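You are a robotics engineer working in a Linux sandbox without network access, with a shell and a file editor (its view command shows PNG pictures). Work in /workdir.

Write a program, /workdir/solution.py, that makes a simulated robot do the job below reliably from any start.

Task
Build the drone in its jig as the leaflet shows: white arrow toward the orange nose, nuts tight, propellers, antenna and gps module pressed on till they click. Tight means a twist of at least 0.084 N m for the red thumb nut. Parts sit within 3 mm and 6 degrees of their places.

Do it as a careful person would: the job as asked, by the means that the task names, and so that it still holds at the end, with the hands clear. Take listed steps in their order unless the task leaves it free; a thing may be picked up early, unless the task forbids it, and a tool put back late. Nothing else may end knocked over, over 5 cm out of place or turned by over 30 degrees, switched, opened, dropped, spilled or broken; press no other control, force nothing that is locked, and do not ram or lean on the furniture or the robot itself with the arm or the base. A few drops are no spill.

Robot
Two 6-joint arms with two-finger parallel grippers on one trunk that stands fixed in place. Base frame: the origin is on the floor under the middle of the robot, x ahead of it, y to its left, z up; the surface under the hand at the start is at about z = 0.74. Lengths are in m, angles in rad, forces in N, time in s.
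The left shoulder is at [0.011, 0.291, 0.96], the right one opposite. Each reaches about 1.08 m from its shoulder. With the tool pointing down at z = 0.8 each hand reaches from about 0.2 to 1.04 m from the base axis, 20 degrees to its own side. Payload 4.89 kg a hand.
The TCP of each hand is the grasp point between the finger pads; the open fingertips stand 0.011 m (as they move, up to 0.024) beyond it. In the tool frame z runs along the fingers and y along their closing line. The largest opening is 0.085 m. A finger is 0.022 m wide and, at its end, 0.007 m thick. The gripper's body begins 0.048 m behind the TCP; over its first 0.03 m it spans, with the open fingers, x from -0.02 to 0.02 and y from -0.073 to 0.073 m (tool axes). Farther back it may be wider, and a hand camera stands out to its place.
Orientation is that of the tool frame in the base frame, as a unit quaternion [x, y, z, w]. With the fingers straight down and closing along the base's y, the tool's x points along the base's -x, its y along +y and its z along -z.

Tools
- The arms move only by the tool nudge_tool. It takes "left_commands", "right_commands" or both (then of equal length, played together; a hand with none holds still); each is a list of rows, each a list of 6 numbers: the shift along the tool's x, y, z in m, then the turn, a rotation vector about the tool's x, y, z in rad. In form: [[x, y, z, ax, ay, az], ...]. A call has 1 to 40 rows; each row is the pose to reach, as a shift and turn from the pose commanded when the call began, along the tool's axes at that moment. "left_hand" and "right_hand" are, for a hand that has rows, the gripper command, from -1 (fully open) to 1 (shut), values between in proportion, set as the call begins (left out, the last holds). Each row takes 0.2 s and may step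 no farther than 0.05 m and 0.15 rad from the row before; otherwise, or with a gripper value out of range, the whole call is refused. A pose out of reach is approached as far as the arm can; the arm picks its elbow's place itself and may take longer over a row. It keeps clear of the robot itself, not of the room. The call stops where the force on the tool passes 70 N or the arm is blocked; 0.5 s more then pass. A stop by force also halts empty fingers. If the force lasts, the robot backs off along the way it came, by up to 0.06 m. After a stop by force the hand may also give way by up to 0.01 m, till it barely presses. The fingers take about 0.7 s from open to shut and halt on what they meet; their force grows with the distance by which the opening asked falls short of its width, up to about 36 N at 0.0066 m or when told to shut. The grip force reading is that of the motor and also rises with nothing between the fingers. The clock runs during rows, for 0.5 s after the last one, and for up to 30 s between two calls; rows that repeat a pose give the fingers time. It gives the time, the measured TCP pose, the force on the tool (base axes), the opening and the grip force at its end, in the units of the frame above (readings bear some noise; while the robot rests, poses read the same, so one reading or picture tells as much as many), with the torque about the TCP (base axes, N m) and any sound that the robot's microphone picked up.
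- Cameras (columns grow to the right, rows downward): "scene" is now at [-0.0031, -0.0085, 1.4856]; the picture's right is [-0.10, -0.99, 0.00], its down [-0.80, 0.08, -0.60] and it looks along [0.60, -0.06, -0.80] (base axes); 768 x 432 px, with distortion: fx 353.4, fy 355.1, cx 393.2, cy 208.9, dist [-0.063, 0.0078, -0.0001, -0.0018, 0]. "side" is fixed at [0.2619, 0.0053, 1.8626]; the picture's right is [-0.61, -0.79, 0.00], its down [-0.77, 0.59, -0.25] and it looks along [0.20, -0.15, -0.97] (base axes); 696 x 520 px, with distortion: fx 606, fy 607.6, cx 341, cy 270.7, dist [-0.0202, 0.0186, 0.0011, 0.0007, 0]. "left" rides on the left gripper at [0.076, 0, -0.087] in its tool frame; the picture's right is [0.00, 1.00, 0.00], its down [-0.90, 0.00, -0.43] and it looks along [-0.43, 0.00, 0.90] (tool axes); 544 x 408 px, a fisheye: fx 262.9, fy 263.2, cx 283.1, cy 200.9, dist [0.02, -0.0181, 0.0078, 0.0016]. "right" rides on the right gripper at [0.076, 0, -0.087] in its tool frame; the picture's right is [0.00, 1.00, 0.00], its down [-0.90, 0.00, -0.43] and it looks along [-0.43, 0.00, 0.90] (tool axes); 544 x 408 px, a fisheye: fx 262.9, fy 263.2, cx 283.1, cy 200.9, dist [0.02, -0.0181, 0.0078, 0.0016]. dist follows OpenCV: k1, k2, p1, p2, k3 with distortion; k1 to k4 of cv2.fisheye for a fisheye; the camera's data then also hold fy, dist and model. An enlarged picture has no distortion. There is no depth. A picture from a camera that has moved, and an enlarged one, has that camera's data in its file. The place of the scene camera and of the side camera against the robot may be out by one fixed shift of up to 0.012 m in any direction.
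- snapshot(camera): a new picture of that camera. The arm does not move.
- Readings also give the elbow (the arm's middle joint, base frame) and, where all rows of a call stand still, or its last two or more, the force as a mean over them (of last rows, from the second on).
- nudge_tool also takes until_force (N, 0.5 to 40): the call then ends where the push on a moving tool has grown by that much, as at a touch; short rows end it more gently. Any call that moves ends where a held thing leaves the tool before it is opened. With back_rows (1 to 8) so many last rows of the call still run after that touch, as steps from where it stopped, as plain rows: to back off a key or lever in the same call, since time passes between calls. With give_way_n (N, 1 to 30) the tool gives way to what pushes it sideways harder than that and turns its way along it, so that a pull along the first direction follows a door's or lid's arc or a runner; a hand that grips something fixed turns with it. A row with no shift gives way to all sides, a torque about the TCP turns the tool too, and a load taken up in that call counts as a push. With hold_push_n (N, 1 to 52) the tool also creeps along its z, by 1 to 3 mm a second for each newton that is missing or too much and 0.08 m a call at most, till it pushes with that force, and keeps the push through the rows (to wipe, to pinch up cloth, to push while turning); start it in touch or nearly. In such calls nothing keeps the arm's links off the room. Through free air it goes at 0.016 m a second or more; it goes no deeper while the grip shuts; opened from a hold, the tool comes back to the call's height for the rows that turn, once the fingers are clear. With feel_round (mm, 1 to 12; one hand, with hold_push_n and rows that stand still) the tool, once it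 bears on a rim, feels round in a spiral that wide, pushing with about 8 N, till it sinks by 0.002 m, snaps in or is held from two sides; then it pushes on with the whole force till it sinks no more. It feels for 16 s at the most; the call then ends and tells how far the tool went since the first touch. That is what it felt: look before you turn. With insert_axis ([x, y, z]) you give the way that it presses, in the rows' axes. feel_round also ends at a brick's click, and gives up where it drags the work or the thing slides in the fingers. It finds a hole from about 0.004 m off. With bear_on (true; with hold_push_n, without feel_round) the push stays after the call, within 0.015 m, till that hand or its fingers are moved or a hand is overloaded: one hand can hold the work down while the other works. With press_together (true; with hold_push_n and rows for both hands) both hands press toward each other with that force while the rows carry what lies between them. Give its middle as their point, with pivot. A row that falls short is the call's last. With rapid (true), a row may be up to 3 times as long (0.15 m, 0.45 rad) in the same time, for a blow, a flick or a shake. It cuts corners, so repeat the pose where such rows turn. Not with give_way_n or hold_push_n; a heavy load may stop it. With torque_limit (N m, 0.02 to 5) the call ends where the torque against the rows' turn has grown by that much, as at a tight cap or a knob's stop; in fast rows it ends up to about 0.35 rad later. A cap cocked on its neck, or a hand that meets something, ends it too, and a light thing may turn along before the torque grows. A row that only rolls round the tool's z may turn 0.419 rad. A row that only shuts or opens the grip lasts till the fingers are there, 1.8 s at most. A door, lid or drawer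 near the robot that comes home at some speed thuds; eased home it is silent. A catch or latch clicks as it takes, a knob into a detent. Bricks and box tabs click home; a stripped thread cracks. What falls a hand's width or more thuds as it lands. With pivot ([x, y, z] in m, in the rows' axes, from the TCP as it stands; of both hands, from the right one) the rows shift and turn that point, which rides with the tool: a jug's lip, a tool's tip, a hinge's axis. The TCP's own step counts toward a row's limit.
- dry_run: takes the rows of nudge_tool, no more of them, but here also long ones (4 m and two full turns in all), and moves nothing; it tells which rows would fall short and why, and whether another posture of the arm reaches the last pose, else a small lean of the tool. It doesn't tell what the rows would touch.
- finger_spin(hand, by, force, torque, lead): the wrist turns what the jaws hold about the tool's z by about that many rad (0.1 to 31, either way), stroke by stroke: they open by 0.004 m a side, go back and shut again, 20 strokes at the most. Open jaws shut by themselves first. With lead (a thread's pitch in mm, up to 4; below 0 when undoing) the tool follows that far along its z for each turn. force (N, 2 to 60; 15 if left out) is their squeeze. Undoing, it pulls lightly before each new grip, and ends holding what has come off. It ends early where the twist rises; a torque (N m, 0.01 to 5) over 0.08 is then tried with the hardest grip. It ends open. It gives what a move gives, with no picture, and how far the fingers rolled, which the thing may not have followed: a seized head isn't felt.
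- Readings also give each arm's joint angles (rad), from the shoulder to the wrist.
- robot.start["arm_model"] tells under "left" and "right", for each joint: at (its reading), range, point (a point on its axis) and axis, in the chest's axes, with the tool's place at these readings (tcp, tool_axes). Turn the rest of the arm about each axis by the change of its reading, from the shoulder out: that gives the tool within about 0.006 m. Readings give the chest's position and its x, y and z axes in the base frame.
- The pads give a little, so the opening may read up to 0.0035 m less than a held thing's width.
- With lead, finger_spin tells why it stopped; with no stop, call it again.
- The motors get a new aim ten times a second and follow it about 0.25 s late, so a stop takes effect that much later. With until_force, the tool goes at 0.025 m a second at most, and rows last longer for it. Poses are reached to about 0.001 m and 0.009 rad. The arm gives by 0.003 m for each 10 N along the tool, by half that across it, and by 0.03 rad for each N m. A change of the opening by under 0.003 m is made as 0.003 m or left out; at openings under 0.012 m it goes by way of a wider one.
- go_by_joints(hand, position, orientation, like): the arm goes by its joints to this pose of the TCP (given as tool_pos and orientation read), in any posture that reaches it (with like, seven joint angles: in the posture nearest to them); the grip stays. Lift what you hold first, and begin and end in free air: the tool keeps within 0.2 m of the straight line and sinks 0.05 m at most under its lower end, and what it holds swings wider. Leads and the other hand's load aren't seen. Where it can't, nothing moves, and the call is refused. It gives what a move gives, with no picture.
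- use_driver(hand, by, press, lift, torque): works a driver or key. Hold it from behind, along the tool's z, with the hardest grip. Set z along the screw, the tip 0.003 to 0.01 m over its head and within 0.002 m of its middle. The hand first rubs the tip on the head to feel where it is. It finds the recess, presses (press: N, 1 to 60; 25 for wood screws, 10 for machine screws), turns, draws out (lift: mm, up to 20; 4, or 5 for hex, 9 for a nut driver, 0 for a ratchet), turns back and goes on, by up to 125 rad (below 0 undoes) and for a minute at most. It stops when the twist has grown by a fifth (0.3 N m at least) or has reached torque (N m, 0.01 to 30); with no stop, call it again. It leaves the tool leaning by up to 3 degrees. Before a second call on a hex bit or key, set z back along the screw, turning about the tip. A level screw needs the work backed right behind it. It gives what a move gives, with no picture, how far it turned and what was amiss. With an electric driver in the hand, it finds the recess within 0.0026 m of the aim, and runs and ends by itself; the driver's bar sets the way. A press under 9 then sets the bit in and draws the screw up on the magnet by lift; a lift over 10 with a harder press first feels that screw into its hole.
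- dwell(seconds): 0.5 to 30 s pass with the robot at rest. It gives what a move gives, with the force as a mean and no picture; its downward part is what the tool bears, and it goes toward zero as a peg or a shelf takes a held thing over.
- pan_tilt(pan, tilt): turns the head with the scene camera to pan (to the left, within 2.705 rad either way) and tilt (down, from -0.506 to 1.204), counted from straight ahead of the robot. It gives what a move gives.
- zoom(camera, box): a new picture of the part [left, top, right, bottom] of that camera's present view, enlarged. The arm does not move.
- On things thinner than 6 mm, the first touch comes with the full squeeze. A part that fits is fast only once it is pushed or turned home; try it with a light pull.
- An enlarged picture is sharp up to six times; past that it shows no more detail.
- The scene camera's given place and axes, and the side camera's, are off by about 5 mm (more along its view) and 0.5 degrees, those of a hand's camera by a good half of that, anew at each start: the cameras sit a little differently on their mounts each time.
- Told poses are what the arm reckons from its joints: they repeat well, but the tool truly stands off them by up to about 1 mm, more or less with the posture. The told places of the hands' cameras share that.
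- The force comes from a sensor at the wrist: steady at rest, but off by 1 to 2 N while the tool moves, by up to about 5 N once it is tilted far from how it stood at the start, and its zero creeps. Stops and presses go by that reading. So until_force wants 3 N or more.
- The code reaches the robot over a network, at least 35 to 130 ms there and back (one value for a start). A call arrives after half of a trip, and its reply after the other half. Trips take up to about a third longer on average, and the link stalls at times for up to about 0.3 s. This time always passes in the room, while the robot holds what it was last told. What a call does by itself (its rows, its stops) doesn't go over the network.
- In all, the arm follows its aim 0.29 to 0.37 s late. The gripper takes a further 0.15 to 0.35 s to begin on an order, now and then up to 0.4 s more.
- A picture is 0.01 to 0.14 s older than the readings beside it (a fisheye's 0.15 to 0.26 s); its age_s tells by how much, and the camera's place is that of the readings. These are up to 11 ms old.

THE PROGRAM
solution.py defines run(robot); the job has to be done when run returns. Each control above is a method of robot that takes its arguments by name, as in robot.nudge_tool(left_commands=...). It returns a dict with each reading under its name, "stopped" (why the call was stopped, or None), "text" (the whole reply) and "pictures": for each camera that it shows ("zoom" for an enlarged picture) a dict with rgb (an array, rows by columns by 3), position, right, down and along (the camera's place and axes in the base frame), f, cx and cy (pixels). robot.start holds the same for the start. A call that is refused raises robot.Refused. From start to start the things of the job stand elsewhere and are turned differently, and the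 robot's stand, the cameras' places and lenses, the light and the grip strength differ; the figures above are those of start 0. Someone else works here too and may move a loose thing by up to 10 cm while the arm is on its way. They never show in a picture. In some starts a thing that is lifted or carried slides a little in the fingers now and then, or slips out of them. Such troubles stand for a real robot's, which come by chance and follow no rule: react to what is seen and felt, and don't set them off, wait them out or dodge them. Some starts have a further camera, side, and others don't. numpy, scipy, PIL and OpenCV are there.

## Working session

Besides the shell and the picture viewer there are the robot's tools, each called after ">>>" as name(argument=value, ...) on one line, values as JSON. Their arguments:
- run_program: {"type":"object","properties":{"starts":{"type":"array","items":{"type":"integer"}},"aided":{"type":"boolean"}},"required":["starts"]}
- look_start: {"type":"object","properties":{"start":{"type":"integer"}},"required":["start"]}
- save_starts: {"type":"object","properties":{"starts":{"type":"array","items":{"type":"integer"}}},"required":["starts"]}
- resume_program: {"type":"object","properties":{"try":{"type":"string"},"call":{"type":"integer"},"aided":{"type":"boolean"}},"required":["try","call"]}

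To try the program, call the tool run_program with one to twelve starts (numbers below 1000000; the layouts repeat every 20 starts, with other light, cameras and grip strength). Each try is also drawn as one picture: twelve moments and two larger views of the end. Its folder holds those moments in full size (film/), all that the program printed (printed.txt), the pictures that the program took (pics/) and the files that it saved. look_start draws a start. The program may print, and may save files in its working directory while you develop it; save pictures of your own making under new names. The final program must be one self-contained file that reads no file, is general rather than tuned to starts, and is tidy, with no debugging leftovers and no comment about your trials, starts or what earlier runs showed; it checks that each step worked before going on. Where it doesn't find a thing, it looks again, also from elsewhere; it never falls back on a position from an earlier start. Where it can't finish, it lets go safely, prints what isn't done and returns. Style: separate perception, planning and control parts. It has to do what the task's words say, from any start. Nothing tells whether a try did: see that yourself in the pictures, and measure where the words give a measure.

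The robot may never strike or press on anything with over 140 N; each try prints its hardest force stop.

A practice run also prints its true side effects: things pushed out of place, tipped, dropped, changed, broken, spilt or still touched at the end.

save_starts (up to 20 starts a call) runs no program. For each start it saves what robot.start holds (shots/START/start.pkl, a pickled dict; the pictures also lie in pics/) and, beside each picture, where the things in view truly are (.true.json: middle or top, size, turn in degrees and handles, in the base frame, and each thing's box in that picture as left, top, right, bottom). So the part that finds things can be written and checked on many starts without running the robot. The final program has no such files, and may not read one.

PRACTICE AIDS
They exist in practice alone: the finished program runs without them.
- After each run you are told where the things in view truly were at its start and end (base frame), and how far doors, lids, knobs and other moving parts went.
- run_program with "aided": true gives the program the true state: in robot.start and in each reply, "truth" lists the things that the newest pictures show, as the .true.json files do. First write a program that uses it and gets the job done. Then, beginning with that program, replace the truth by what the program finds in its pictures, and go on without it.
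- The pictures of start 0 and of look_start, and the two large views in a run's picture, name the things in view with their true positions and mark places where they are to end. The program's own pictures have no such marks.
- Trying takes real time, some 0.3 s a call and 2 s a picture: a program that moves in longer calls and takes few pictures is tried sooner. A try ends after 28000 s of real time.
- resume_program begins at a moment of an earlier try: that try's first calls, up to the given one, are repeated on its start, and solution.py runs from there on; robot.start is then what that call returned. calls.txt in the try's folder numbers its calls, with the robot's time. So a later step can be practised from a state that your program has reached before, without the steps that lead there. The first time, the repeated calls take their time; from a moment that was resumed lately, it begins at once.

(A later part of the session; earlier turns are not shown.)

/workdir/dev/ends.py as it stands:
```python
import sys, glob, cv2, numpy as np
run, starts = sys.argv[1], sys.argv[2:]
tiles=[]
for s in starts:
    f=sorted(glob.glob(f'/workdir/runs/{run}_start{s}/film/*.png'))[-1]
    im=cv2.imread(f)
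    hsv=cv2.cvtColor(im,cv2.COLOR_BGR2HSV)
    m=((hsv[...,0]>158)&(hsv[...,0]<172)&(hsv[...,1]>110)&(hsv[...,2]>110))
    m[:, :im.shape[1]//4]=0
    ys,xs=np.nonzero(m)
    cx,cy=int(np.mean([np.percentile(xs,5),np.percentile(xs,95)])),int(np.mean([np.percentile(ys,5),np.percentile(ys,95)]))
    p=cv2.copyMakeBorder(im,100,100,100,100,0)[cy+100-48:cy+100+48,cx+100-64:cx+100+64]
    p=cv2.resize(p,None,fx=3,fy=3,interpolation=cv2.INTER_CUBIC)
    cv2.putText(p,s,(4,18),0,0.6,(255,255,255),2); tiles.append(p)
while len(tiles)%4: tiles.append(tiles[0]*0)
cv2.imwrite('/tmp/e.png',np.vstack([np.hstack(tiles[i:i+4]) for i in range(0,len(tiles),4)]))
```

>>> run_program(starts=[92,93,94,95,96,97,98,99,100,101,102,103])

```text
start 92: the program ran to its end; ended at 1000 s after 497 calls; force stops 0; side effects: none; picture: runs/033_start92/film.png
truly, at the start (base frame, m): motor arm middle [0.645, 0.163, 0.771], turned 102.0 degrees; motor arm middle [0.706, -0.031, 0.766], turned -93.0 degrees; motor arm middle [0.8, 0.172, 0.771], turned -124.0 degrees; motor arm middle [0.892, 0.137, 0.771], turned 73.0 degrees; silver clamp plate middle [0.91, -0.2, 0.76], turned -90.0 degrees; blue speed controller middle [0.738, -0.162, 0.754], turned -154.0 degrees; green flight controller middle [0.73, -0.27, 0.754], turned -15.0 degrees; orange camera pod middle [0.818, -0.198, 0.762], turned -90.0 degrees; teal tail mount middle [0.81, -0.277, 0.762], turned 17.0 degrees; top plate middle [0.91, -0.302, 0.762], turned -90.0 degrees; red thumb nut middle [0.635, 0.0, 0.755], turned 176.0 degrees; red thumb nut middle [0.64, -0.189, 0.755], turned -35.0 degrees; red thumb nut middle [0.67, -0.13, 0.755], turned -87.0 degrees; red thumb nut middle [0.641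, -0.309, 0.755], turned -117.0 degrees; white gps module middle [0.733, -0.318, 0.757], turned -90.0 degrees; push-in antenna middle [0.67, -0.392, 0.784], turned -90.0 degrees
truly, at the end (base frame, m): motor arm middle [0.842, 0.028, 0.771], turned 46.0 degrees; motor arm middle [0.749, 0.026, 0.771], turned 136.0 degrees; motor arm middle [0.842, -0.066, 0.771], turned -46.0 degrees; motor arm middle [0.75, -0.067, 0.771], turned -134.0 degrees; silver clamp plate middle [0.796, -0.019, 0.769], turned -90.0 degrees; blue speed controller middle [0.8, -0.019, 0.775], turned -90.0 degrees; green flight controller middle [0.796, -0.019, 0.784], turned -90.0 degrees; orange camera pod middle [0.749, -0.019, 0.782], turned -90.0 degrees; teal tail mount middle [0.839, -0.019, 0.782], turned -90.0 degrees; top plate middle [0.797, -0.019, 0.798], turned -90.0 degrees; red thumb nut middle [0.764, 0.013, 0.802], turned 128.0 degrees; red thumb nut middle [0.828, -0.052, 0.802], turned -51.0 degrees; red thumb nut middle [0.764, -0.051, 0.802], turned -148.0 degrees; red thumb nut middle [0.828, 0.012, 0.802], turned -137.0 degrees; white gps module middle [0.797, -0.019, 0.804], turned -90.0 degrees; push-in antenna middle [0.847, -0.019, 0.813], turned -59.0 degrees
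The drone is built.

start 93: the program ran to its end; ended at 1051 s after 514 calls; force stops 0; side effects: none; picture: runs/033_start93/film.png
truly, at the start (base frame, m): motor arm middle [0.48, 0.054, 0.763], turned 59.0 degrees; motor arm middle [0.627, 0.052, 0.771], turned 93.0 degrees; motor arm middle [0.67, 0.088, 0.771], turned 90.0 degrees; motor arm middle [0.728, -0.128, 0.766], turned 87.0 degrees; silver clamp plate middle [0.76, -0.3, 0.76], turned -90.0 degrees; blue speed controller middle [0.582, -0.23, 0.754], turned -7.0 degrees; green flight controller middle [0.583, -0.355, 0.754], turned -90.0 degrees; orange camera pod middle [0.67, -0.242, 0.762], turned 104.0 degrees; teal tail mount middle [0.664, -0.4, 0.762], turned -90.0 degrees; top plate middle [0.76, -0.402, 0.762], turned -90.0 degrees; red thumb nut middle [0.537, -0.02, 0.755], turned 14.0 degrees; red thumb nut middle [0.557, -0.13, 0.755], turned 49.0 degrees; red thumb nut middle [0.507, -0.21, 0.755], turned 91.0 degrees; red thumb nut middle [0.538, -0.313, 0.755], turned -26.0 degrees; white gps module middle [0.583, -0.418, 0.757], turned -90.0 degrees; push-in antenna middle [0.52, -0.492, 0.784], turned -90.0 degrees
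truly, at the end (base frame, m): motor arm middle [0.599, -0.075, 0.771], turned 136.0 degrees; motor arm middle [0.599, -0.168, 0.771], turned -134.0 degrees; motor arm middle [0.691, -0.074, 0.771], turned 46.0 degrees; motor arm middle [0.692, -0.167, 0.771], turned -45.0 degrees; silver clamp plate middle [0.646, -0.12, 0.769], turned -89.0 degrees; blue speed controller middle [0.65, -0.121, 0.775], turned -90.0 degrees; green flight controller middle [0.646, -0.12, 0.784], turned -90.0 degrees; orange camera pod middle [0.599, -0.121, 0.782], turned -90.0 degrees; teal tail mount middle [0.689, -0.12, 0.782], turned -89.0 degrees; top plate middle [0.646, -0.121, 0.798], turned -90.0 degrees; red thumb nut middle [0.678, -0.088, 0.802], turned -48.0 degrees; red thumb nut middle [0.614, -0.153, 0.802], turned -20.0 degrees; red thumb nut middle [0.614, -0.089, 0.802], turned 27.0 degrees; red thumb nut middle [0.678, -0.152, 0.802], turned -70.0 degrees; white gps module middle [0.646, -0.121, 0.804], turned -89.0 degrees; push-in antenna middle [0.697, -0.12, 0.813], turned -59.0 degrees
The drone is built.

start 94: the program ran to its end; ended at 1215 s after 612 calls; force stops 0; side effects: none; picture: runs/033_start94/film.png
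truly, at the start (base frame, m): motor arm middle [0.654, 0.131, 0.766], turned -99.0 degrees; motor arm middle [0.676, 0.269, 0.766], turned -59.0 degrees; motor arm middle [0.82, 0.238, 0.771], turned 90.0 degrees; motor arm middle [0.925, 0.16, 0.771], turned -53.0 degrees; silver clamp plate middle [0.91, -0.15, 0.76], turned -90.0 degrees; blue speed controller middle [0.739, -0.091, 0.754], turned -5.0 degrees; green flight controller middle [0.717, -0.177, 0.754], turned -81.0 degrees; orange camera pod middle [0.817, -0.129, 0.762], turned 13.0 degrees; teal tail mount middle [0.814, -0.25, 0.762], turned -90.0 degrees; top plate middle [0.91, -0.252, 0.762], turned -90.0 degrees; red thumb nut middle [0.745, 0.133, 0.755], turned 27.0 degrees; red thumb nut middle [0.712, 0.07, 0.755], turned 15.0 degrees; red thumb nut middle [0.766, -0.041, 0.755], turned 180.0 degrees; red thumb nut middle [0.692, -0.285, 0.755], turned 171.0 degrees; white gps module middle [0.765, -0.29, 0.757], turned -179.0 degrees; push-in antenna middle [0.67, -0.342, 0.784], turned -90.0 degrees
truly, at the end (base frame, m): motor arm middle [0.748, 0.076, 0.771], turned 138.0 degrees; motor arm middle [0.841, 0.078, 0.771], turned 46.0 degrees; motor arm middle [0.75, -0.017, 0.771], turned -133.0 degrees; motor arm middle [0.842, -0.016, 0.771], turned -45.0 degrees; silver clamp plate middle [0.795, 0.031, 0.769], turned 1.0 degrees; blue speed controller middle [0.799, 0.031, 0.775], turned -90.0 degrees; green flight controller middle [0.795, 0.031, 0.784], turned -90.0 degrees; orange camera pod middle [0.749, 0.031, 0.782], turned -90.0 degrees; teal tail mount middle [0.839, 0.031, 0.782], turned -90.0 degrees; top plate middle [0.796, 0.031, 0.798], turned -90.0 degrees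; red thumb nut middle [0.763, 0.063, 0.802], turned -46.0 degrees; red thumb nut middle [0.827, 0.063, 0.802], turned -112.0 degrees; red thumb nut middle [0.764, -0.001, 0.802], turned 89.0 degrees; red thumb nut middle [0.828, -0.001, 0.802], turned 131.0 degrees; white gps module middle [0.796, 0.031, 0.804], turned 180.0 degrees; push-in antenna middle [0.847, 0.031, 0.813], turned -60.0 degrees
Trying again: the speed controller has slipped out of the fingers.
Trying again: the camera pod has moved.
Trying again: the fingers met something on their way to the thumb nut.
Trying again: the fingers met something on their way to the thumb nut.
The drone is built.

start 95: the program ran to its end; ended at 1097 s after 561 calls; force stops 0; side effects: none; picture: runs/033_start95/film.png
truly, at the start (base frame, m): motor arm middle [0.607, 0.263, 0.771], turned -31.0 degrees; motor arm middle [0.695, 0.288, 0.771], turned 90.0 degrees; motor arm middle [0.769, 0.248, 0.771], turned 131.0 degrees; motor arm middle [0.876, 0.186, 0.766], turned -106.0 degrees; silver clamp plate middle [0.86, -0.1, 0.76], turned -90.0 degrees; blue speed controller middle [0.687, -0.082, 0.754], turned -90.0 degrees; green flight controller middle [0.683, -0.155, 0.754], turned -90.0 degrees; orange camera pod middle [0.769, -0.072, 0.762], turned -118.0 degrees; teal tail mount middle [0.766, -0.19, 0.762], turned 80.0 degrees; top plate middle [0.86, -0.202, 0.762], turned -90.0 degrees; red thumb nut middle [0.617, 0.172, 0.755], turned -5.0 degrees; red thumb nut middle [0.701, 0.01, 0.755], turned 34.0 degrees; red thumb nut middle [0.657, 0.008, 0.755], turned 96.0 degrees; red thumb nut middle [0.619, -0.137, 0.755], turned 2.0 degrees; white gps module middle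 [0.706, -0.219, 0.757], turned 94.0 degrees; push-in antenna middle [0.62, -0.292, 0.784], turned -90.0 degrees
truly, at the end (base frame, m): motor arm middle [0.698, 0.126, 0.771], turned 137.0 degrees; motor arm middle [0.791, 0.126, 0.771], turned 45.0 degrees; motor arm middle [0.699, 0.032, 0.771], turned -134.0 degrees; motor arm middle [0.792, 0.034, 0.771], turned -45.0 degrees; silver clamp plate middle [0.745, 0.08, 0.769], turned 0.0 degrees; blue speed controller middle [0.749, 0.08, 0.775], turned -90.0 degrees; green flight controller middle [0.745, 0.08, 0.784], turned -90.0 degrees; orange camera pod middle [0.698, 0.08, 0.782], turned -90.0 degrees; teal tail mount middle [0.788, 0.08, 0.782], turned -90.0 degrees; top plate middle [0.746, 0.08, 0.798], turned -90.0 degrees; red thumb nut middle [0.713, 0.112, 0.802], turned -60.0 degrees; red thumb nut middle [0.777, 0.048, 0.802], turned -45.0 degrees; red thumb nut middle [0.713, 0.048, 0.802], turned 46.0 degrees; red thumb nut middle [0.777, 0.112, 0.802], turned -74.0 degrees; white gps module middle [0.746, 0.08, 0.804], turned 90.0 degrees; push-in antenna middle [0.796, 0.08, 0.813], turned -60.0 degrees
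The drone is built.

start 96: the program ran to its end; ended at 1093 s after 526 calls; force stops 0; side effects: none; picture: runs/033_start96/film.png
truly, at the start (base frame, m): motor arm middle [0.503, 0.0, 0.766], turned -71.0 degrees; motor arm middle [0.491, 0.109, 0.766], turned 28.0 degrees; motor arm middle [0.515, 0.217, 0.766], turned 167.0 degrees; motor arm middle [0.692, 0.125, 0.771], turned -60.0 degrees; silver clamp plate middle [0.71, -0.2, 0.76], turned -90.0 degrees; blue speed controller middle [0.537, -0.182, 0.754], turned -90.0 degrees; green flight controller middle [0.533, -0.255, 0.754], turned -90.0 degrees; orange camera pod middle [0.602, -0.197, 0.762], turned -99.0 degrees; teal tail mount middle [0.615, -0.3, 0.762], turned -90.0 degrees; top plate middle [0.71, -0.302, 0.762], turned -90.0 degrees; red thumb nut middle [0.481, -0.286, 0.755], turned -98.0 degrees; red thumb nut middle [0.47, -0.125, 0.755], turned -104.0 degrees; red thumb nut middle [0.55, -0.128, 0.755], turned 144.0 degrees; red thumb nut middle [0.482, -0.207, 0.755], turned -86.0 degrees; white gps module middle [0.533, -0.318, 0.757], turned -90.0 degrees; push-in antenna middle [0.47, -0.392, 0.784], turned -90.0 degrees
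truly, at the end (base frame, m): motor arm middle [0.549, 0.026, 0.771], turned 135.0 degrees; motor arm middle [0.549, -0.066, 0.771], turned -135.0 degrees; motor arm middle [0.641, -0.067, 0.771], turned -45.0 degrees; motor arm middle [0.642, 0.026, 0.771], turned 45.0 degrees; silver clamp plate middle [0.595, -0.021, 0.769], turned 0.0 degrees; blue speed controller middle [0.6, -0.02, 0.775], turned -90.0 degrees; green flight controller middle [0.595, -0.02, 0.784], turned -90.0 degrees; orange camera pod middle [0.548, -0.019, 0.782], turned -91.0 degrees; teal tail mount middle [0.639, -0.021, 0.782], turned -90.0 degrees; top plate middle [0.596, -0.02, 0.798], turned -90.0 degrees; red thumb nut middle [0.628, 0.011, 0.802], turned -138.0 degrees; red thumb nut middle [0.564, 0.012, 0.802], turned -159.0 degrees; red thumb nut middle [0.563, -0.052, 0.802], turned 83.0 degrees; red thumb nut middle [0.627, -0.053, 0.802], turned -147.0 degrees; white gps module middle [0.596, -0.02, 0.804], turned -90.0 degrees; push-in antenna middle [0.646, -0.021, 0.813], turned -60.0 degrees
The drone is built.

start 97: the program ran to its end; ended at 1085 s after 562 calls; force stops 0; side effects: none; picture: runs/033_start97/film.png
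truly, at the start (base frame, m): motor arm middle [0.587, -0.011, 0.766], turned 124.0 degrees; motor arm middle [0.645, 0.138, 0.771], turned 90.0 degrees; motor arm middle [0.726, 0.195, 0.766], turned -113.0 degrees; motor arm middle [0.816, 0.023, 0.766], turned -84.0 degrees; silver clamp plate middle [0.81, -0.25, 0.76], turned -90.0 degrees; blue speed controller middle [0.637, -0.232, 0.754], turned -90.0 degrees; green flight controller middle [0.623, -0.297, 0.754], turned 54.0 degrees; orange camera pod middle [0.718, -0.208, 0.762], turned 52.0 degrees; teal tail mount middle [0.7, -0.338, 0.762], turned -98.0 degrees; top plate middle [0.81, -0.352, 0.762], turned -90.0 degrees; red thumb nut middle [0.728, -0.146, 0.755], turned -177.0 degrees; red thumb nut middle [0.548, -0.083, 0.755], turned -175.0 degrees; red thumb nut middle [0.539, -0.151, 0.755], turned 94.0 degrees; red thumb nut middle [0.568, -0.323, 0.755], turned -79.0 degrees; white gps module middle [0.633, -0.368, 0.757], turned -90.0 degrees; push-in antenna middle [0.57, -0.442, 0.784], turned -90.0 degrees
truly, at the end (base frame, m): motor arm middle [0.649, -0.024, 0.771], turned 136.0 degrees; motor arm middle [0.742, -0.024, 0.771], turned 45.0 degrees; motor arm middle [0.649, -0.115, 0.771], turned -136.0 degrees; motor arm middle [0.741, -0.118, 0.771], turned -47.0 degrees; silver clamp plate middle [0.696, -0.07, 0.769], turned -91.0 degrees; blue speed controller middle [0.7, -0.07, 0.775], turned -91.0 degrees; green flight controller middle [0.696, -0.07, 0.784], turned -91.0 degrees; orange camera pod middle [0.649, -0.07, 0.782], turned -91.0 degrees; teal tail mount middle [0.739, -0.071, 0.782], turned -91.0 degrees; top plate middle [0.696, -0.07, 0.798], turned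 -90.0 degrees; red thumb nut middle [0.728, -0.038, 0.802], turned 95.0 degrees; red thumb nut middle [0.663, -0.101, 0.802], turned 121.0 degrees; red thumb nut middle [0.664, -0.037, 0.802], turned 123.0 degrees; red thumb nut middle [0.727, -0.102, 0.802], turned -105.0 degrees; white gps module middle [0.696, -0.07, 0.804], turned -90.0 degrees; push-in antenna middle [0.747, -0.071, 0.813], turned -61.0 degrees
Trying again: the motor arm has slipped out of the fingers.
Trying again: the thumb nut has moved.
The drone is built.

start 98: the program ran to its end; ended at 1088 s after 533 calls; force stops 0; side effects: none; picture: runs/033_start98/film.png
truly, at the start (base frame, m): motor arm middle [0.668, 0.121, 0.766], turned 157.0 degrees; motor arm middle [0.579, 0.021, 0.766], turned -62.0 degrees; motor arm middle [0.601, 0.245, 0.771], turned 97.0 degrees; motor arm middle [0.797, 0.102, 0.766], turned -67.0 degrees; silver clamp plate middle [0.81, -0.15, 0.76], turned -90.0 degrees; blue speed controller middle [0.637, -0.132, 0.754], turned -90.0 degrees; green flight controller middle [0.633, -0.205, 0.754], turned -90.0 degrees; orange camera pod middle [0.715, -0.118, 0.762], turned 73.0 degrees; teal tail mount middle [0.714, -0.25, 0.762], turned 109.0 degrees; top plate middle [0.81, -0.252, 0.762], turned -90.0 degrees; red thumb nut middle [0.537, -0.162, 0.755], turned -170.0 degrees; red thumb nut middle [0.649, -0.073, 0.755], turned 100.0 degrees; red thumb nut middle [0.58, -0.2, 0.755], turned 131.0 degrees; red thumb nut middle [0.592, -0.296, 0.755], turned 52.0 degrees; white gps module middle [0.72, -0.427, 0.747], turned 82.0 degrees; push-in antenna middle [0.57, -0.342, 0.784], turned -90.0 degrees
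truly, at the end (base frame, m): motor arm middle [0.649, 0.075, 0.771], turned 137.0 degrees; motor arm middle [0.649, -0.017, 0.771], turned -135.0 degrees; motor arm middle [0.741, -0.018, 0.771], turned -46.0 degrees; motor arm middle [0.742, 0.076, 0.771], turned 45.0 degrees; silver clamp plate middle [0.695, 0.03, 0.769], turned -90.0 degrees; blue speed controller middle [0.7, 0.03, 0.775], turned -90.0 degrees; green flight controller middle [0.696, 0.03, 0.784], turned -90.0 degrees; orange camera pod middle [0.649, 0.03, 0.782], turned -91.0 degrees; teal tail mount middle [0.739, 0.029, 0.782], turned -90.0 degrees; top plate middle [0.696, 0.029, 0.798], turned -91.0 degrees; red thumb nut middle [0.664, 0.062, 0.802], turned 151.0 degrees; red thumb nut middle [0.663, -0.002, 0.802], turned 45.0 degrees; red thumb nut middle [0.727, -0.003, 0.802], turned 80.0 degrees; red thumb nut middle [0.728, 0.061, 0.802], turned -4.0 degrees; white gps module middle [0.696, 0.029, 0.804], turned 179.0 degrees; push-in antenna middle [0.746, 0.029, 0.813], turned -60.0 degrees
Trying again: the thumb nut has moved.
The drone is built.

start 99: the program ran to its end; ended at 1269 s after 618 calls; force stops 0; side effects: none; picture: runs/033_start99/film.png
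truly, at the start (base frame, m): motor arm middle [0.545, 0.079, 0.766], turned -1.0 degrees; motor arm middle [0.529, 0.174, 0.771], turned -49.0 degrees; motor arm middle [0.671, 0.135, 0.766], turned 173.0 degrees; motor arm middle [0.79, 0.04, 0.766], turned 99.0 degrees; silver clamp plate middle [0.76, -0.2, 0.76], turned -90.0 degrees; blue speed controller middle [0.571, -0.148, 0.754], turned 0.0 degrees; green flight controller middle [0.844, -0.334, 0.744], turned -107.0 degrees; orange camera pod middle [0.662, -0.138, 0.762], turned 113.0 degrees; teal tail mount middle [0.664, -0.3, 0.762], turned -90.0 degrees; top plate middle [0.76, -0.302, 0.762], turned -90.0 degrees; red thumb nut middle [0.54, -0.271, 0.755], turned -80.0 degrees; red thumb nut middle [0.494, -0.218, 0.755], turned 117.0 degrees; red thumb nut middle [0.505, -0.134, 0.755], turned 170.0 degrees; red thumb nut middle [0.516, -0.178, 0.755], turned 131.0 degrees; white gps module middle [0.596, -0.261, 0.757], turned 118.0 degrees; push-in antenna middle [0.52, -0.392, 0.784], turned -90.0 degrees
truly, at the end (base frame, m): motor arm middle [0.599, 0.026, 0.771], turned 135.0 degrees; motor arm middle [0.691, -0.067, 0.771], turned -45.0 degrees; motor arm middle [0.599, -0.066, 0.771], turned -135.0 degrees; motor arm middle [0.692, 0.027, 0.771], turned 45.0 degrees; silver clamp plate middle [0.645, -0.02, 0.769], turned 0.0 degrees; blue speed controller middle [0.65, -0.02, 0.775], turned -91.0 degrees; green flight controller middle [0.646, -0.02, 0.784], turned -91.0 degrees; orange camera pod middle [0.599, -0.019, 0.782], turned -91.0 degrees; teal tail mount middle [0.689, -0.021, 0.782], turned -91.0 degrees; top plate middle [0.646, -0.02, 0.798], turned -91.0 degrees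; red thumb nut middle [0.678, 0.011, 0.802], turned -93.0 degrees; red thumb nut middle [0.614, 0.012, 0.802], turned 91.0 degrees; red thumb nut middle [0.613, -0.052, 0.802], turned 118.0 degrees; red thumb nut middle [0.677, -0.053, 0.802], turned 74.0 degrees; white gps module middle [0.646, -0.02, 0.804], turned 89.0 degrees; push-in antenna middle [0.696, -0.021, 0.813], turned 126.0 degrees
Trying again: the fingers met something on their way to the motor arm.
Trying again: the motor arm has slipped out of the fingers.
Trying again: the antenna has slipped out of the fingers.
Trying again: the pink propeller has moved.
The drone is built.

start 100: the program ran to its end; ended at 1068 s after 519 calls; force stops 0; side effects: none; picture: runs/033_start100/film.png
truly, at the start (base frame, m): motor arm middle [0.425, 0.032, 0.762], turned -60.0 degrees; motor arm middle [0.456, -0.144, 0.765], turned -24.0 degrees; motor arm middle [0.512, -0.007, 0.766], turned -71.0 degrees; motor arm middle [0.694, -0.006, 0.766], turned -40.0 degrees; silver clamp plate middle [0.71, -0.3, 0.76], turned -90.0 degrees; blue speed controller middle [0.521, -0.259, 0.754], turned -147.0 degrees; green flight controller middle [0.517, -0.357, 0.754], turned -113.0 degrees; orange camera pod middle [0.618, -0.298, 0.762], turned -90.0 degrees; teal tail mount middle [0.615, -0.4, 0.762], turned -90.0 degrees; top plate middle [0.71, -0.402, 0.762], turned -90.0 degrees; red thumb nut middle [0.608, -0.189, 0.755], turned -61.0 degrees; red thumb nut middle [0.443, -0.323, 0.755], turned -113.0 degrees; red thumb nut middle [0.46, -0.371, 0.755], turned -90.0 degrees; red thumb nut middle [0.578, -0.219, 0.755], turned 23.0 degrees; white gps module middle [0.513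, -0.431, 0.757], turned -88.0 degrees; push-in antenna middle [0.47, -0.492, 0.784], turned -90.0 degrees
truly, at the end (base frame, m): motor arm middle [0.55, -0.167, 0.771], turned -133.0 degrees; motor arm middle [0.641, -0.167, 0.771], turned -46.0 degrees; motor arm middle [0.549, -0.074, 0.771], turned 137.0 degrees; motor arm middle [0.643, -0.074, 0.771], turned 45.0 degrees; silver clamp plate middle [0.595, -0.12, 0.769], turned -90.0 degrees; blue speed controller middle [0.6, -0.12, 0.775], turned -91.0 degrees; green flight controller middle [0.596, -0.12, 0.784], turned -91.0 degrees; orange camera pod middle [0.549, -0.12, 0.782], turned -90.0 degrees; teal tail mount middle [0.639, -0.12, 0.782], turned -90.0 degrees; top plate middle [0.596, -0.121, 0.798], turned -90.0 degrees; red thumb nut middle [0.627, -0.152, 0.802], turned -105.0 degrees; red thumb nut middle [0.564, -0.088, 0.802], turned -143.0 degrees; red thumb nut middle [0.628, -0.088, 0.802], turned -97.0 degrees; red thumb nut middle [0.563, -0.152, 0.802], turned -23.0 degrees; white gps module middle [0.596, -0.121, 0.804], turned -90.0 degrees; push-in antenna middle [0.646, -0.12, 0.813], turned -60.0 degrees
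The drone is built.

start 101: the program ran to its end; ended at 1082 s after 513 calls; force stops 0; side effects: none; picture: runs/033_start101/film.png
truly, at the start (base frame, m): motor arm middle [0.716, 0.011, 0.766], turned -6.0 degrees; motor arm middle [0.745, 0.138, 0.771], turned 90.0 degrees; motor arm middle [0.799, 0.188, 0.766], turned -89.0 degrees; motor arm middle [0.915, 0.169, 0.766], turned 156.0 degrees; silver clamp plate middle [0.91, -0.25, 0.76], turned -90.0 degrees; blue speed controller middle [0.712, -0.208, 0.754], turned 145.0 degrees; green flight controller middle [0.733, -0.305, 0.754], turned -90.0 degrees; orange camera pod middle [0.818, -0.248, 0.762], turned -90.0 degrees; teal tail mount middle [0.815, -0.35, 0.762], turned -90.0 degrees; top plate middle [0.91, -0.352, 0.762], turned -90.0 degrees; red thumb nut middle [0.794, -0.131, 0.755], turned 156.0 degrees; red thumb nut middle [0.692, -0.362, 0.755], turned 140.0 degrees; red thumb nut middle [0.675, -0.33, 0.755], turned 79.0 degrees; red thumb nut middle [0.645, -0.28, 0.755], turned -64.0 degrees; white gps module middle [0.733, -0.368, 0.757], turned -90.0 degrees; push-in antenna middle [0.67, -0.442, 0.784], turned -90.0 degrees
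truly, at the end (base frame, m): motor arm middle [0.749, -0.024, 0.771], turned 136.0 degrees; motor arm middle [0.75, -0.117, 0.771], turned -133.0 degrees; motor arm middle [0.842, -0.024, 0.771], turned 45.0 degrees; motor arm middle [0.84, -0.118, 0.771], turned -48.0 degrees; silver clamp plate middle [0.796, -0.07, 0.769], turned -1.0 degrees; blue speed controller middle [0.8, -0.07, 0.775], turned -91.0 degrees; green flight controller middle [0.796, -0.07, 0.784], turned -91.0 degrees; orange camera pod middle [0.749, -0.069, 0.782], turned -91.0 degrees; teal tail mount middle [0.839, -0.07, 0.782], turned -90.0 degrees; top plate middle [0.796, -0.07, 0.798], turned -91.0 degrees; red thumb nut middle [0.763, -0.101, 0.802], turned 89.0 degrees; red thumb nut middle [0.828, -0.038, 0.802], turned 96.0 degrees; red thumb nut middle [0.764, -0.037, 0.802], turned 44.0 degrees; red thumb nut middle [0.827, -0.102, 0.802], turned -113.0 degrees; white gps module middle [0.796, -0.07, 0.804], turned -91.0 degrees; push-in antenna middle [0.846, -0.07, 0.813], turned -60.0 degrees
The drone is built.

start 102: the program ran to its end; ended at 1037 s after 520 calls; force stops 0; side effects: none; picture: runs/033_start102/film.png
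truly, at the start (base frame, m): motor arm middle [0.55, 0.212, 0.764], turned 18.0 degrees; motor arm middle [0.573, 0.34, 0.766], turned -133.0 degrees; motor arm middle [0.72, 0.288, 0.771], turned 90.0 degrees; motor arm middle [0.804, 0.286, 0.771], turned 57.0 degrees; silver clamp plate middle [0.81, -0.1, 0.76], turned -90.0 degrees; blue speed controller middle [0.637, -0.082, 0.754], turned -90.0 degrees; green flight controller middle [0.596, -0.153, 0.754], turned -55.0 degrees; orange camera pod middle [0.718, -0.098, 0.762], turned -90.0 degrees; teal tail mount middle [0.715, -0.2, 0.762], turned 16.0 degrees; top plate middle [0.81, -0.202, 0.762], turned -90.0 degrees; red thumb nut middle [0.609, -0.02, 0.755], turned -101.0 degrees; red thumb nut middle [0.558, -0.254, 0.755], turned -34.0 degrees; red thumb nut middle [0.57, 0.015, 0.755], turned -130.0 degrees; red thumb nut middle [0.603, 0.01, 0.755], turned -108.0 degrees; white gps module middle [0.614, -0.24, 0.757], turned -44.0 degrees; push-in antenna middle [0.57, -0.292, 0.784], turned -90.0 degrees
truly, at the end (base frame, m): motor arm middle [0.649, 0.126, 0.771], turned 135.0 degrees; motor arm middle [0.742, 0.127, 0.771], turned 46.0 degrees; motor arm middle [0.648, 0.034, 0.771], turned -135.0 degrees; motor arm middle [0.742, 0.033, 0.771], turned -45.0 degrees; silver clamp plate middle [0.696, 0.08, 0.769], turned -91.0 degrees; blue speed controller middle [0.7, 0.08, 0.775], turned -91.0 degrees; green flight controller middle [0.696, 0.08, 0.784], turned -91.0 degrees; orange camera pod middle [0.649, 0.08, 0.782], turned -91.0 degrees; teal tail mount middle [0.739, 0.08, 0.782], turned -90.0 degrees; top plate middle [0.696, 0.079, 0.798], turned -91.0 degrees; red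 thumb nut middle [0.664, 0.112, 0.802], turned -152.0 degrees; red thumb nut middle [0.727, 0.048, 0.802], turned -32.0 degrees; red thumb nut middle [0.663, 0.048, 0.802], turned 176.0 degrees; red thumb nut middle [0.728, 0.112, 0.802], turned -136.0 degrees; white gps module middle [0.696, 0.079, 0.804], turned -91.0 degrees; push-in antenna middle [0.747, 0.08, 0.813], turned -60.0 degrees
Trying again: the thumb nut has moved.
The drone is built.

start 103: the program ran to its end; ended at 1070 s after 522 calls; force stops 0; side effects: none; picture: runs/033_start103/film.png
truly, at the start (base frame, m): motor arm middle [0.57, 0.138, 0.771], turned 90.0 degrees; motor arm middle [0.591, -0.071, 0.766], turned 82.0 degrees; motor arm middle [0.686, 0.19, 0.766], turned -45.0 degrees; motor arm middle [0.767, 0.026, 0.766], turned -147.0 degrees; silver clamp plate middle [0.81, -0.25, 0.76], turned -90.0 degrees; blue speed controller middle [0.626, -0.225, 0.754], turned -169.0 degrees; green flight controller middle [0.617, -0.321, 0.754], turned -68.0 degrees; orange camera pod middle [0.73, -0.213, 0.762], turned -91.0 degrees; teal tail mount middle [0.715, -0.35, 0.762], turned -90.0 degrees; top plate middle [0.81, -0.352, 0.762], turned -90.0 degrees; red thumb nut middle [0.685, 0.009, 0.755], turned -84.0 degrees; red thumb nut middle [0.542, -0.14, 0.755], turned -120.0 degrees; red thumb nut middle [0.595, -0.158, 0.755], turned 112.0 degrees; red thumb nut middle [0.56, -0.369, 0.755], turned -90.0 degrees; white gps module middle [0.6, -0.389, 0.757], turned -156.0 degrees; push-in antenna middle [0.57, -0.442, 0.784], turned -90.0 degrees
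truly, at the end (base frame, m): motor arm middle [0.648, -0.115, 0.771], turned -137.0 degrees; motor arm middle [0.649, -0.024, 0.771], turned 135.0 degrees; motor arm middle [0.741, -0.117, 0.771], turned -46.0 degrees; motor arm middle [0.742, -0.024, 0.771], turned 45.0 degrees; silver clamp plate middle [0.695, -0.07, 0.769], turned -91.0 degrees; blue speed controller middle [0.699, -0.07, 0.775], turned -91.0 degrees; green flight controller middle [0.695, -0.07, 0.784], turned -91.0 degrees; orange camera pod middle [0.648, -0.069, 0.782], turned -91.0 degrees; teal tail mount middle [0.739, -0.07, 0.782], turned -91.0 degrees; top plate middle [0.696, -0.07, 0.798], turned -91.0 degrees; red thumb nut middle [0.663, -0.038, 0.802], turned -133.0 degrees; red thumb nut middle [0.727, -0.102, 0.802], turned -174.0 degrees; red thumb nut middle [0.663, -0.102, 0.802], turned 63.0 degrees; red thumb nut middle [0.727, -0.038, 0.802], turned -136.0 degrees; white gps module middle [0.696, -0.07, 0.804], turned 179.0 degrees; push-in antenna middle [0.746, -0.07, 0.813], turned -61.0 degrees
Trying again: the thumb nut has moved.
The drone is built.
```

```bash
cd /workdir && python3 dev/ends.py 033 92 93 94 95 96 97 98 99 100 101 102 103; grep -n "def make_antenna" -A22 src/b_kit.py; grep -n "ANTENNA" src/*.py | head; ls; ls start0 start0/pics
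```

```text
355:def make_antenna():
356-    shape = Shape("antenna", ("red", (0, 0, 59), 8), symmetry=0, topples=True)
357-    shape.solid(circle(0, 0, 2.85, 8), 0, 13.5, "brass")
358-    shape.solid(circle(0, 0, 2.48, 8), 13.5, 45.8, "grey")
359-    shape.solid(circle(0, 0, 6), 45.8, 68, "red")
360-    shape.solid(circle(0, 0, 7.9), 48, 66, "red")
361-    for bottom, top, radius in ((3, 12, 2.85), (16, 44, 2.48), (49, 65, 7.9)):
362-        shape.post(0, 0, bottom, top, radius)
363-    for z, radius in ((-0.3, 1.5), (13.55, 2.85), (45.8, 6), (48, 7.9), (66, 7.9), (68, 6)):
364-        shape.ring(0, 0, z, radius)
365-    shape.grips = grips((0, 0, 49), 15.8, ALL_ROUND, LEANS + STEEP, rise=4) + pinches((0, 0, 57), 15.8, ALL_ROUND)
366-    return shape
367-
368-
369-def make_propeller(colour, handedness):
370-    shape = Shape(f"{colour} propeller", (colour, (0, 0, 9), 28), count=2, symmetry=3)
371-    along = (8.5, 13, 19, 26, 34, 42, 47, 50)
372-    rims = [(np.c_[along, handedness * np.array(across)], np.array(z)) for across, z in (
373-        ((3.55, 4.66, 5.75, 6.0, 5.3, 3.85, 2.33, 0.55), (6.1, 7.05, 7.55, 7.3, 6.75, 6.13, 5.7, 5.25)),
374-        ((-2.9, -4.36, -5.85, -6.1, -5.6, -4.75, -3.76, -2.57), (2.6, 1.9, 1.4, 1.75, 2.5, 3.33, 3.9, 4.35)))]
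375-    blade, heights = (np.concatenate([upper, lower[::-1]]) for upper, lower in zip(*rims))
376-    shape.grips = grips((0, 0, 8.5), 14.9, ALL_ROUND, LEANS[:3], lift=1, rise=8) + pinches((0, 0, 13), 14.9, ALL_ROUND)
377-    for angle in ALL_ROUND[::8]:
src/b_kit.py:393:NUT, GPS, ANTENNA = make_nut(), make_gps(), make_antenna()
src/b_kit.py:395:PARTS = [ARM, TOP, CLAMP, SPEED, FLIGHT, POD, TAIL, ANTENNA, NUT, GPS, PINK, YELLOW]
src/b_kit.py:425:            [Place(ANTENNA, tail, shift(SOCKET_X, 0, 7.5), 14.4, "click", 4.8)],
src/d_planning.py:235:    best = replace(takes[0], cost=takes[0].cost + DETOUR * (1 + 3 * item.moves + 4 * (item.shape is ANTENNA)))
src/d_planning.py:268:        stands = item.shape is ANTENNA and tilt(item.pose) < 0.3
src/d_planning.py:299:    if shape is ANTENNA:        # it can't stand on its plug
build.py
dev
mont.py
old
pics
runs
shots
solution.py
src
start0
start0:
pics

start0/pics:
000_left.json
000_left.png
000_right.json
000_right.png
000_scene.json
000_scene.png
000_side.json
000_side.png
```

View /tmp/e.png

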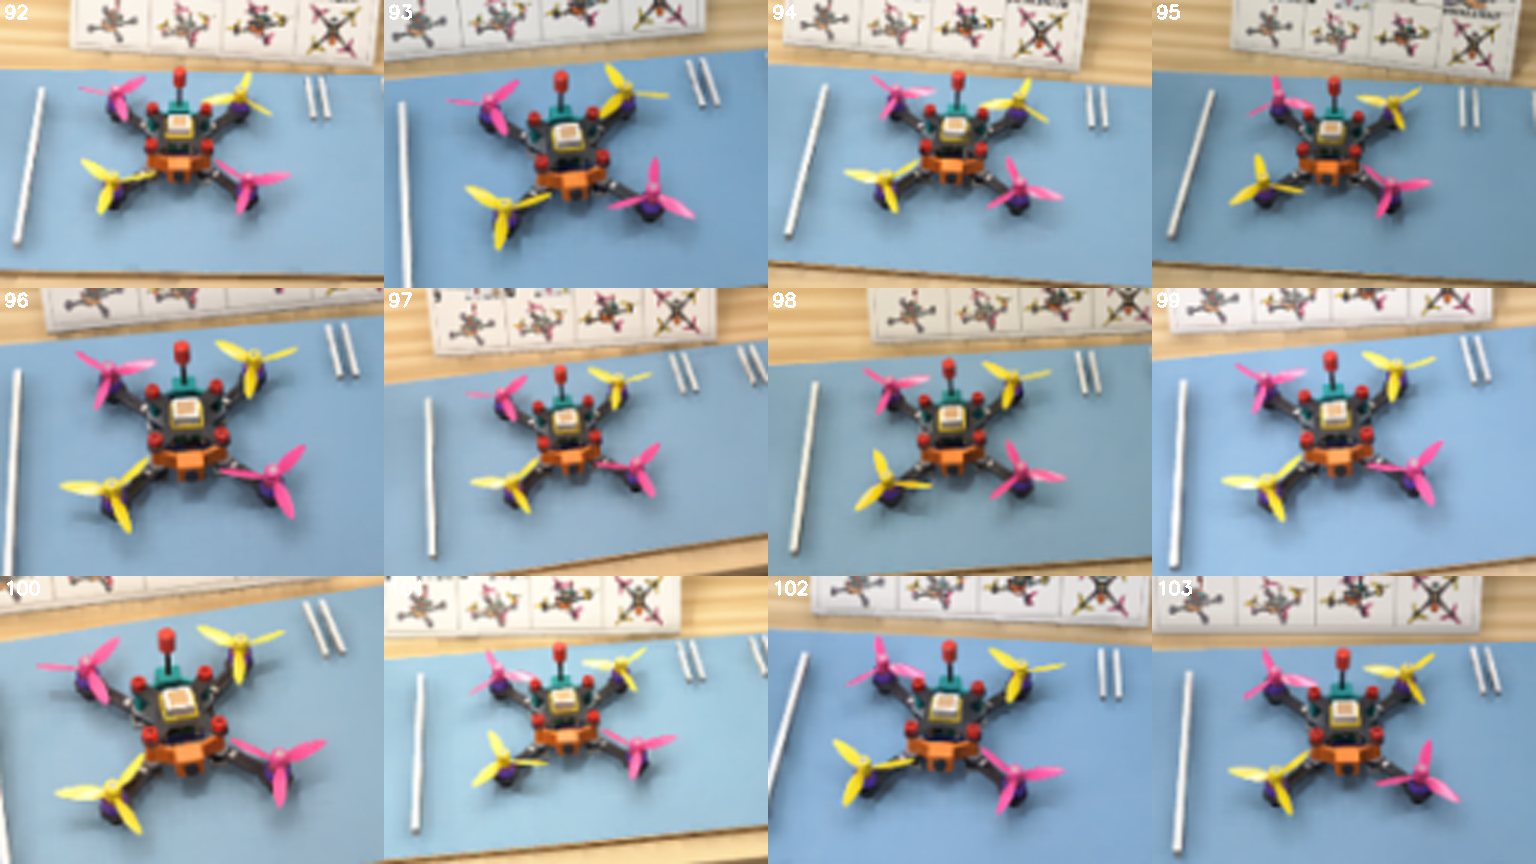

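View /workdir/runs/033_start99/film.png

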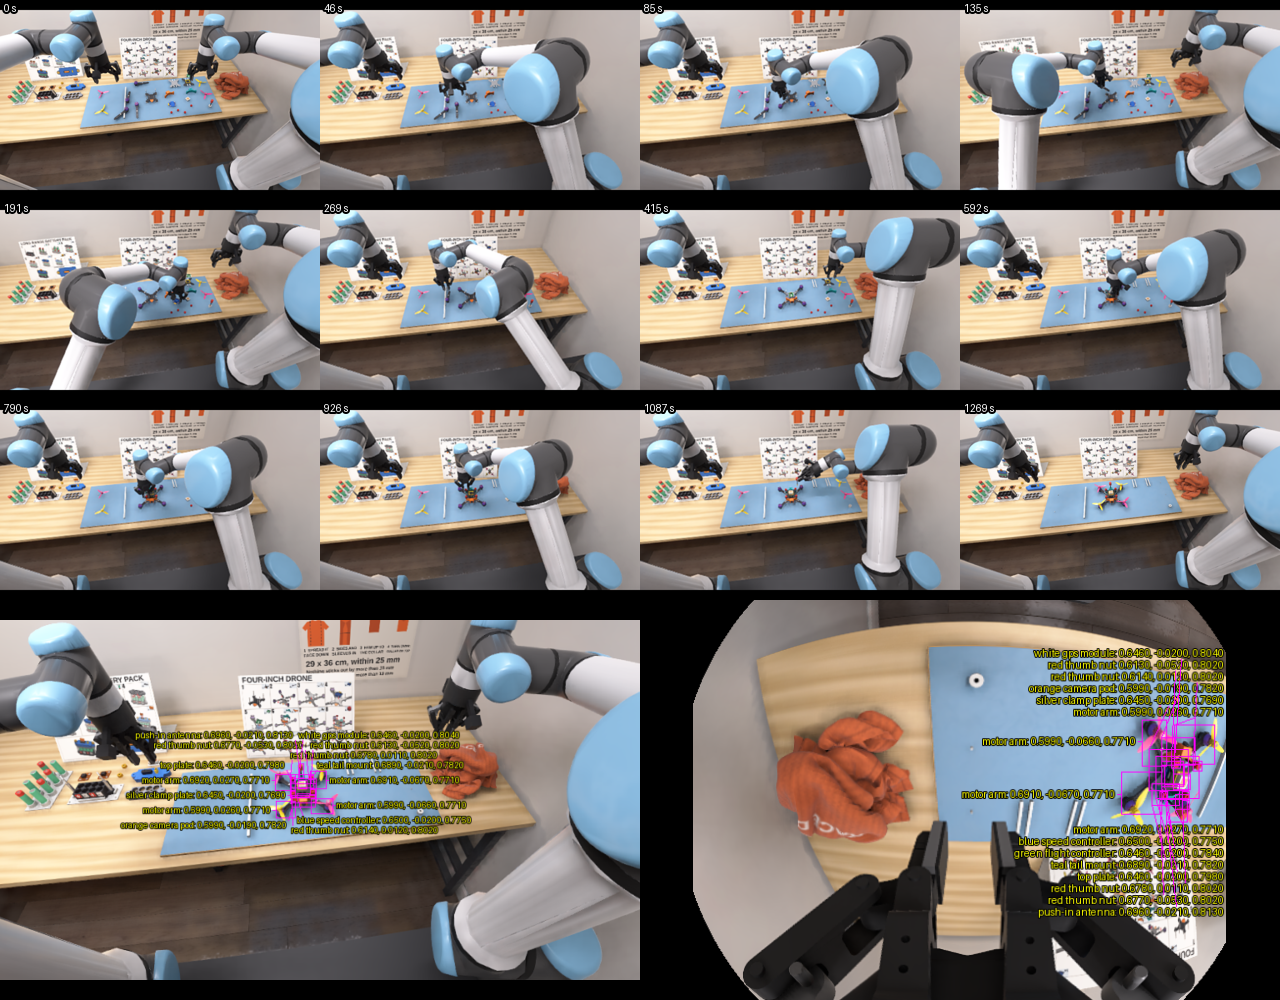

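```bash
cd /workdir && cp solution.py old/solution_v033_final.py && sed -n 1,40p solution.py && grep -n "#" solution.py | cut -c1-170 | head -120
```

```text
"""Builds the four-inch drone in its jig, step by step as the leaflet shows.

Lengths are in mm and poses are 4 x 4 matrices; only the Hand and the cameras convert to the
robot's units.  The parts of the program: geometry, the kit's shapes, perception, planning,
control, and the assembly steps that tie them together.
"""
import itertools
from collections import Counter
from copy import copy
from dataclasses import dataclass, replace
from functools import cached_property, lru_cache

import cv2
import numpy as np
from scipy.optimize import least_squares
from scipy.spatial.distance import cdist
from scipy.spatial.transform import Rotation


# ======================================================================================
# Geometry
# ======================================================================================

def pose(position=(0, 0, 0), turn=(0, 0, 0)):
    """The pose with this position and this rotation vector."""
    matrix = np.eye(4)
    matrix[:3, :3] = cv2.Rodrigues(np.asarray(turn, float))[0]
    matrix[:3, 3] = position
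    return matrix


def shift(x=0.0, y=0.0, z=0.0):
    return pose((x, y, z))


def spin(angle):
    return pose(turn=(0, 0, angle))


def pitch(angle):
20:# ======================================================================================
21:# Geometry
22:# ======================================================================================
137:# ======================================================================================
138:# The kit: shapes of the parts and their places as the leaflet shows them
139:# ======================================================================================
143:BOLT, PIN = 31.82, 15.18            # half the spacing of the outer bolts and the inner pins
144:BOLT_TOP, PIN_TOP = 55.4, 41.5      # over the mat
147:MOTOR_X = 62.45                     # from an arm's outer hole to its motor
148:SOCKET_X = 18.9                     # from the tail mount's sleeves to its antenna socket
152:LEANS = (0.0, 0.15, -0.15, 0.3, -0.3)       # of the hand, to reach far or to pass something
153:STEEP = (0.55, -1.0)                        # the most that the hand can lean close to the mat
194:    tool: np.ndarray    # in the part's axes
197:    lift: float         # how much higher the fingers may stay if something is in the way
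198:    mounts: bool = True     # whether the part can be mounted in this grip, or only be put aside
226:        self.topples = topples                                      # whether a light knock lays it on its side
227:        self.rest = rest                                            # usual height over the mat
228:        self.key_colour, self.key_point, self.key_radius = key      # its most telling patch
230:        self.leans = [0.0]                                          # usual pitches at rest
341:        for x, cost in ((8, 5), (-12, 11)):     # here the fingertips have to stay above the base plate
538:    depth: float                # how far above its seat the part meets its bolt, shaft or socket
539:    fastening: str = "rest"     # rest, screw or click
540:    proud: float = 2.0          # how far above its seat the part may stop before it is fastened
564:# ======================================================================================
565:# Perception
566:# ======================================================================================
569:SWAY = (0.25, 0.001)    # how far a camera's place and direction may be off from one picture to the next
571:HUES = {        # middle and half width of the hue in degrees, least and greatest saturation
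701:            elif name == "blue":    # anything that is deeper, redder or brighter than the blue mat
736:# Rough poses: slide a drawing of the part over the picture's colours.
862:# Exact poses: draw the part's edges onto the edges in the pictures.
867:    support: float      # share of the visible edge points that lie on an edge of the picture
868:    points: int = 0     # how many are visible
1049:# The bench: the mat, the parts on and around it, and whatever else stands there.
1056:    moves: int = 0      # how often it has been put aside
1170:        self.misses, self.failed_grips = [], []     # sightings that a close look didn't confirm; tool poses
1171:        self.fallen = set()                         # shapes of which a part may lie in any way
1175:        self.inland = self.CELL * cv2.distanceTransform(on_mat, cv2.DIST_L2, 3)     # distance to the mat's edge
1192:            return np.pi / 2 if shape is CLAMP else np.pi       # the clamp plate is alike on both sides
1242:        tallest = np.where(self.cells[..., 0] < self.mat[:, 0].min(), 0, 200)    # in front lies the room's floor
1259:# ======================================================================================
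1260:# Planning
1261:# ======================================================================================
1263:FINGER_GAP = 3.0        # between each pad and a part before the fingers shut
1264:MOST_ROLL = 2.85        # of the wrist, either way
1265:MOST_LEAN = 1.15        # of the hand against the vertical
1266:CRAMPED = 6.0           # the crowding at which the gripper may touch something
1267:DETOUR = 12.0           # the cost of putting a part aside to take it anew
1408:    place: Place = None         # None if the item is only to be put aside
1409:    turn: np.ndarray = None     # of the part about its axis, in its seat
1555:    if shape is ANTENNA:        # it can't stand on its plug
1618:# ======================================================================================
1619:# Control
1620:# ======================================================================================
1658:        self.mount = np.eye(4)      # where the camera truly sits against its told place
1659:        self.bias = np.zeros(3)     # where the tool truly stands against its told place
1661:        self.tint = self.lens.tint      # of the mat, as the camera shows it
1662:        self.item, self.held = None, None       # what the fingers hold, and its pose in the tool's axes
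1830:# ======================================================================================
1831:# The job
1832:# ======================================================================================
1834:SURE, CLEAR = 0.5, 0.65         # share of a part's edges that pictures must confirm, and that one alone must
1835:AHEAD = rectangle(400, 750, -450, 450)      # what the hands overlook in search of the mat
1836:TIGHT = 0.084           # N m
1837:TORQUES = TIGHT * np.array([2, 2, 2, 1.7, 1.4, 1.4])        # for each go at a nut: less, should the pads slip
1840:PATIENCE = 14           # mishaps in a row before the job is given up
1841:MISHAPS = (Mishap, ValueError, IndexError, cv2.error)       # a picture that makes no sense counts as one
1851:        self.in_work = None     # the part last carried, about where the hand has left it
1860:    # Getting to know the bench.
1930:    # Taking a part.
2027:    # Mounting a part.
2163:    # Going on after a mishap.
```

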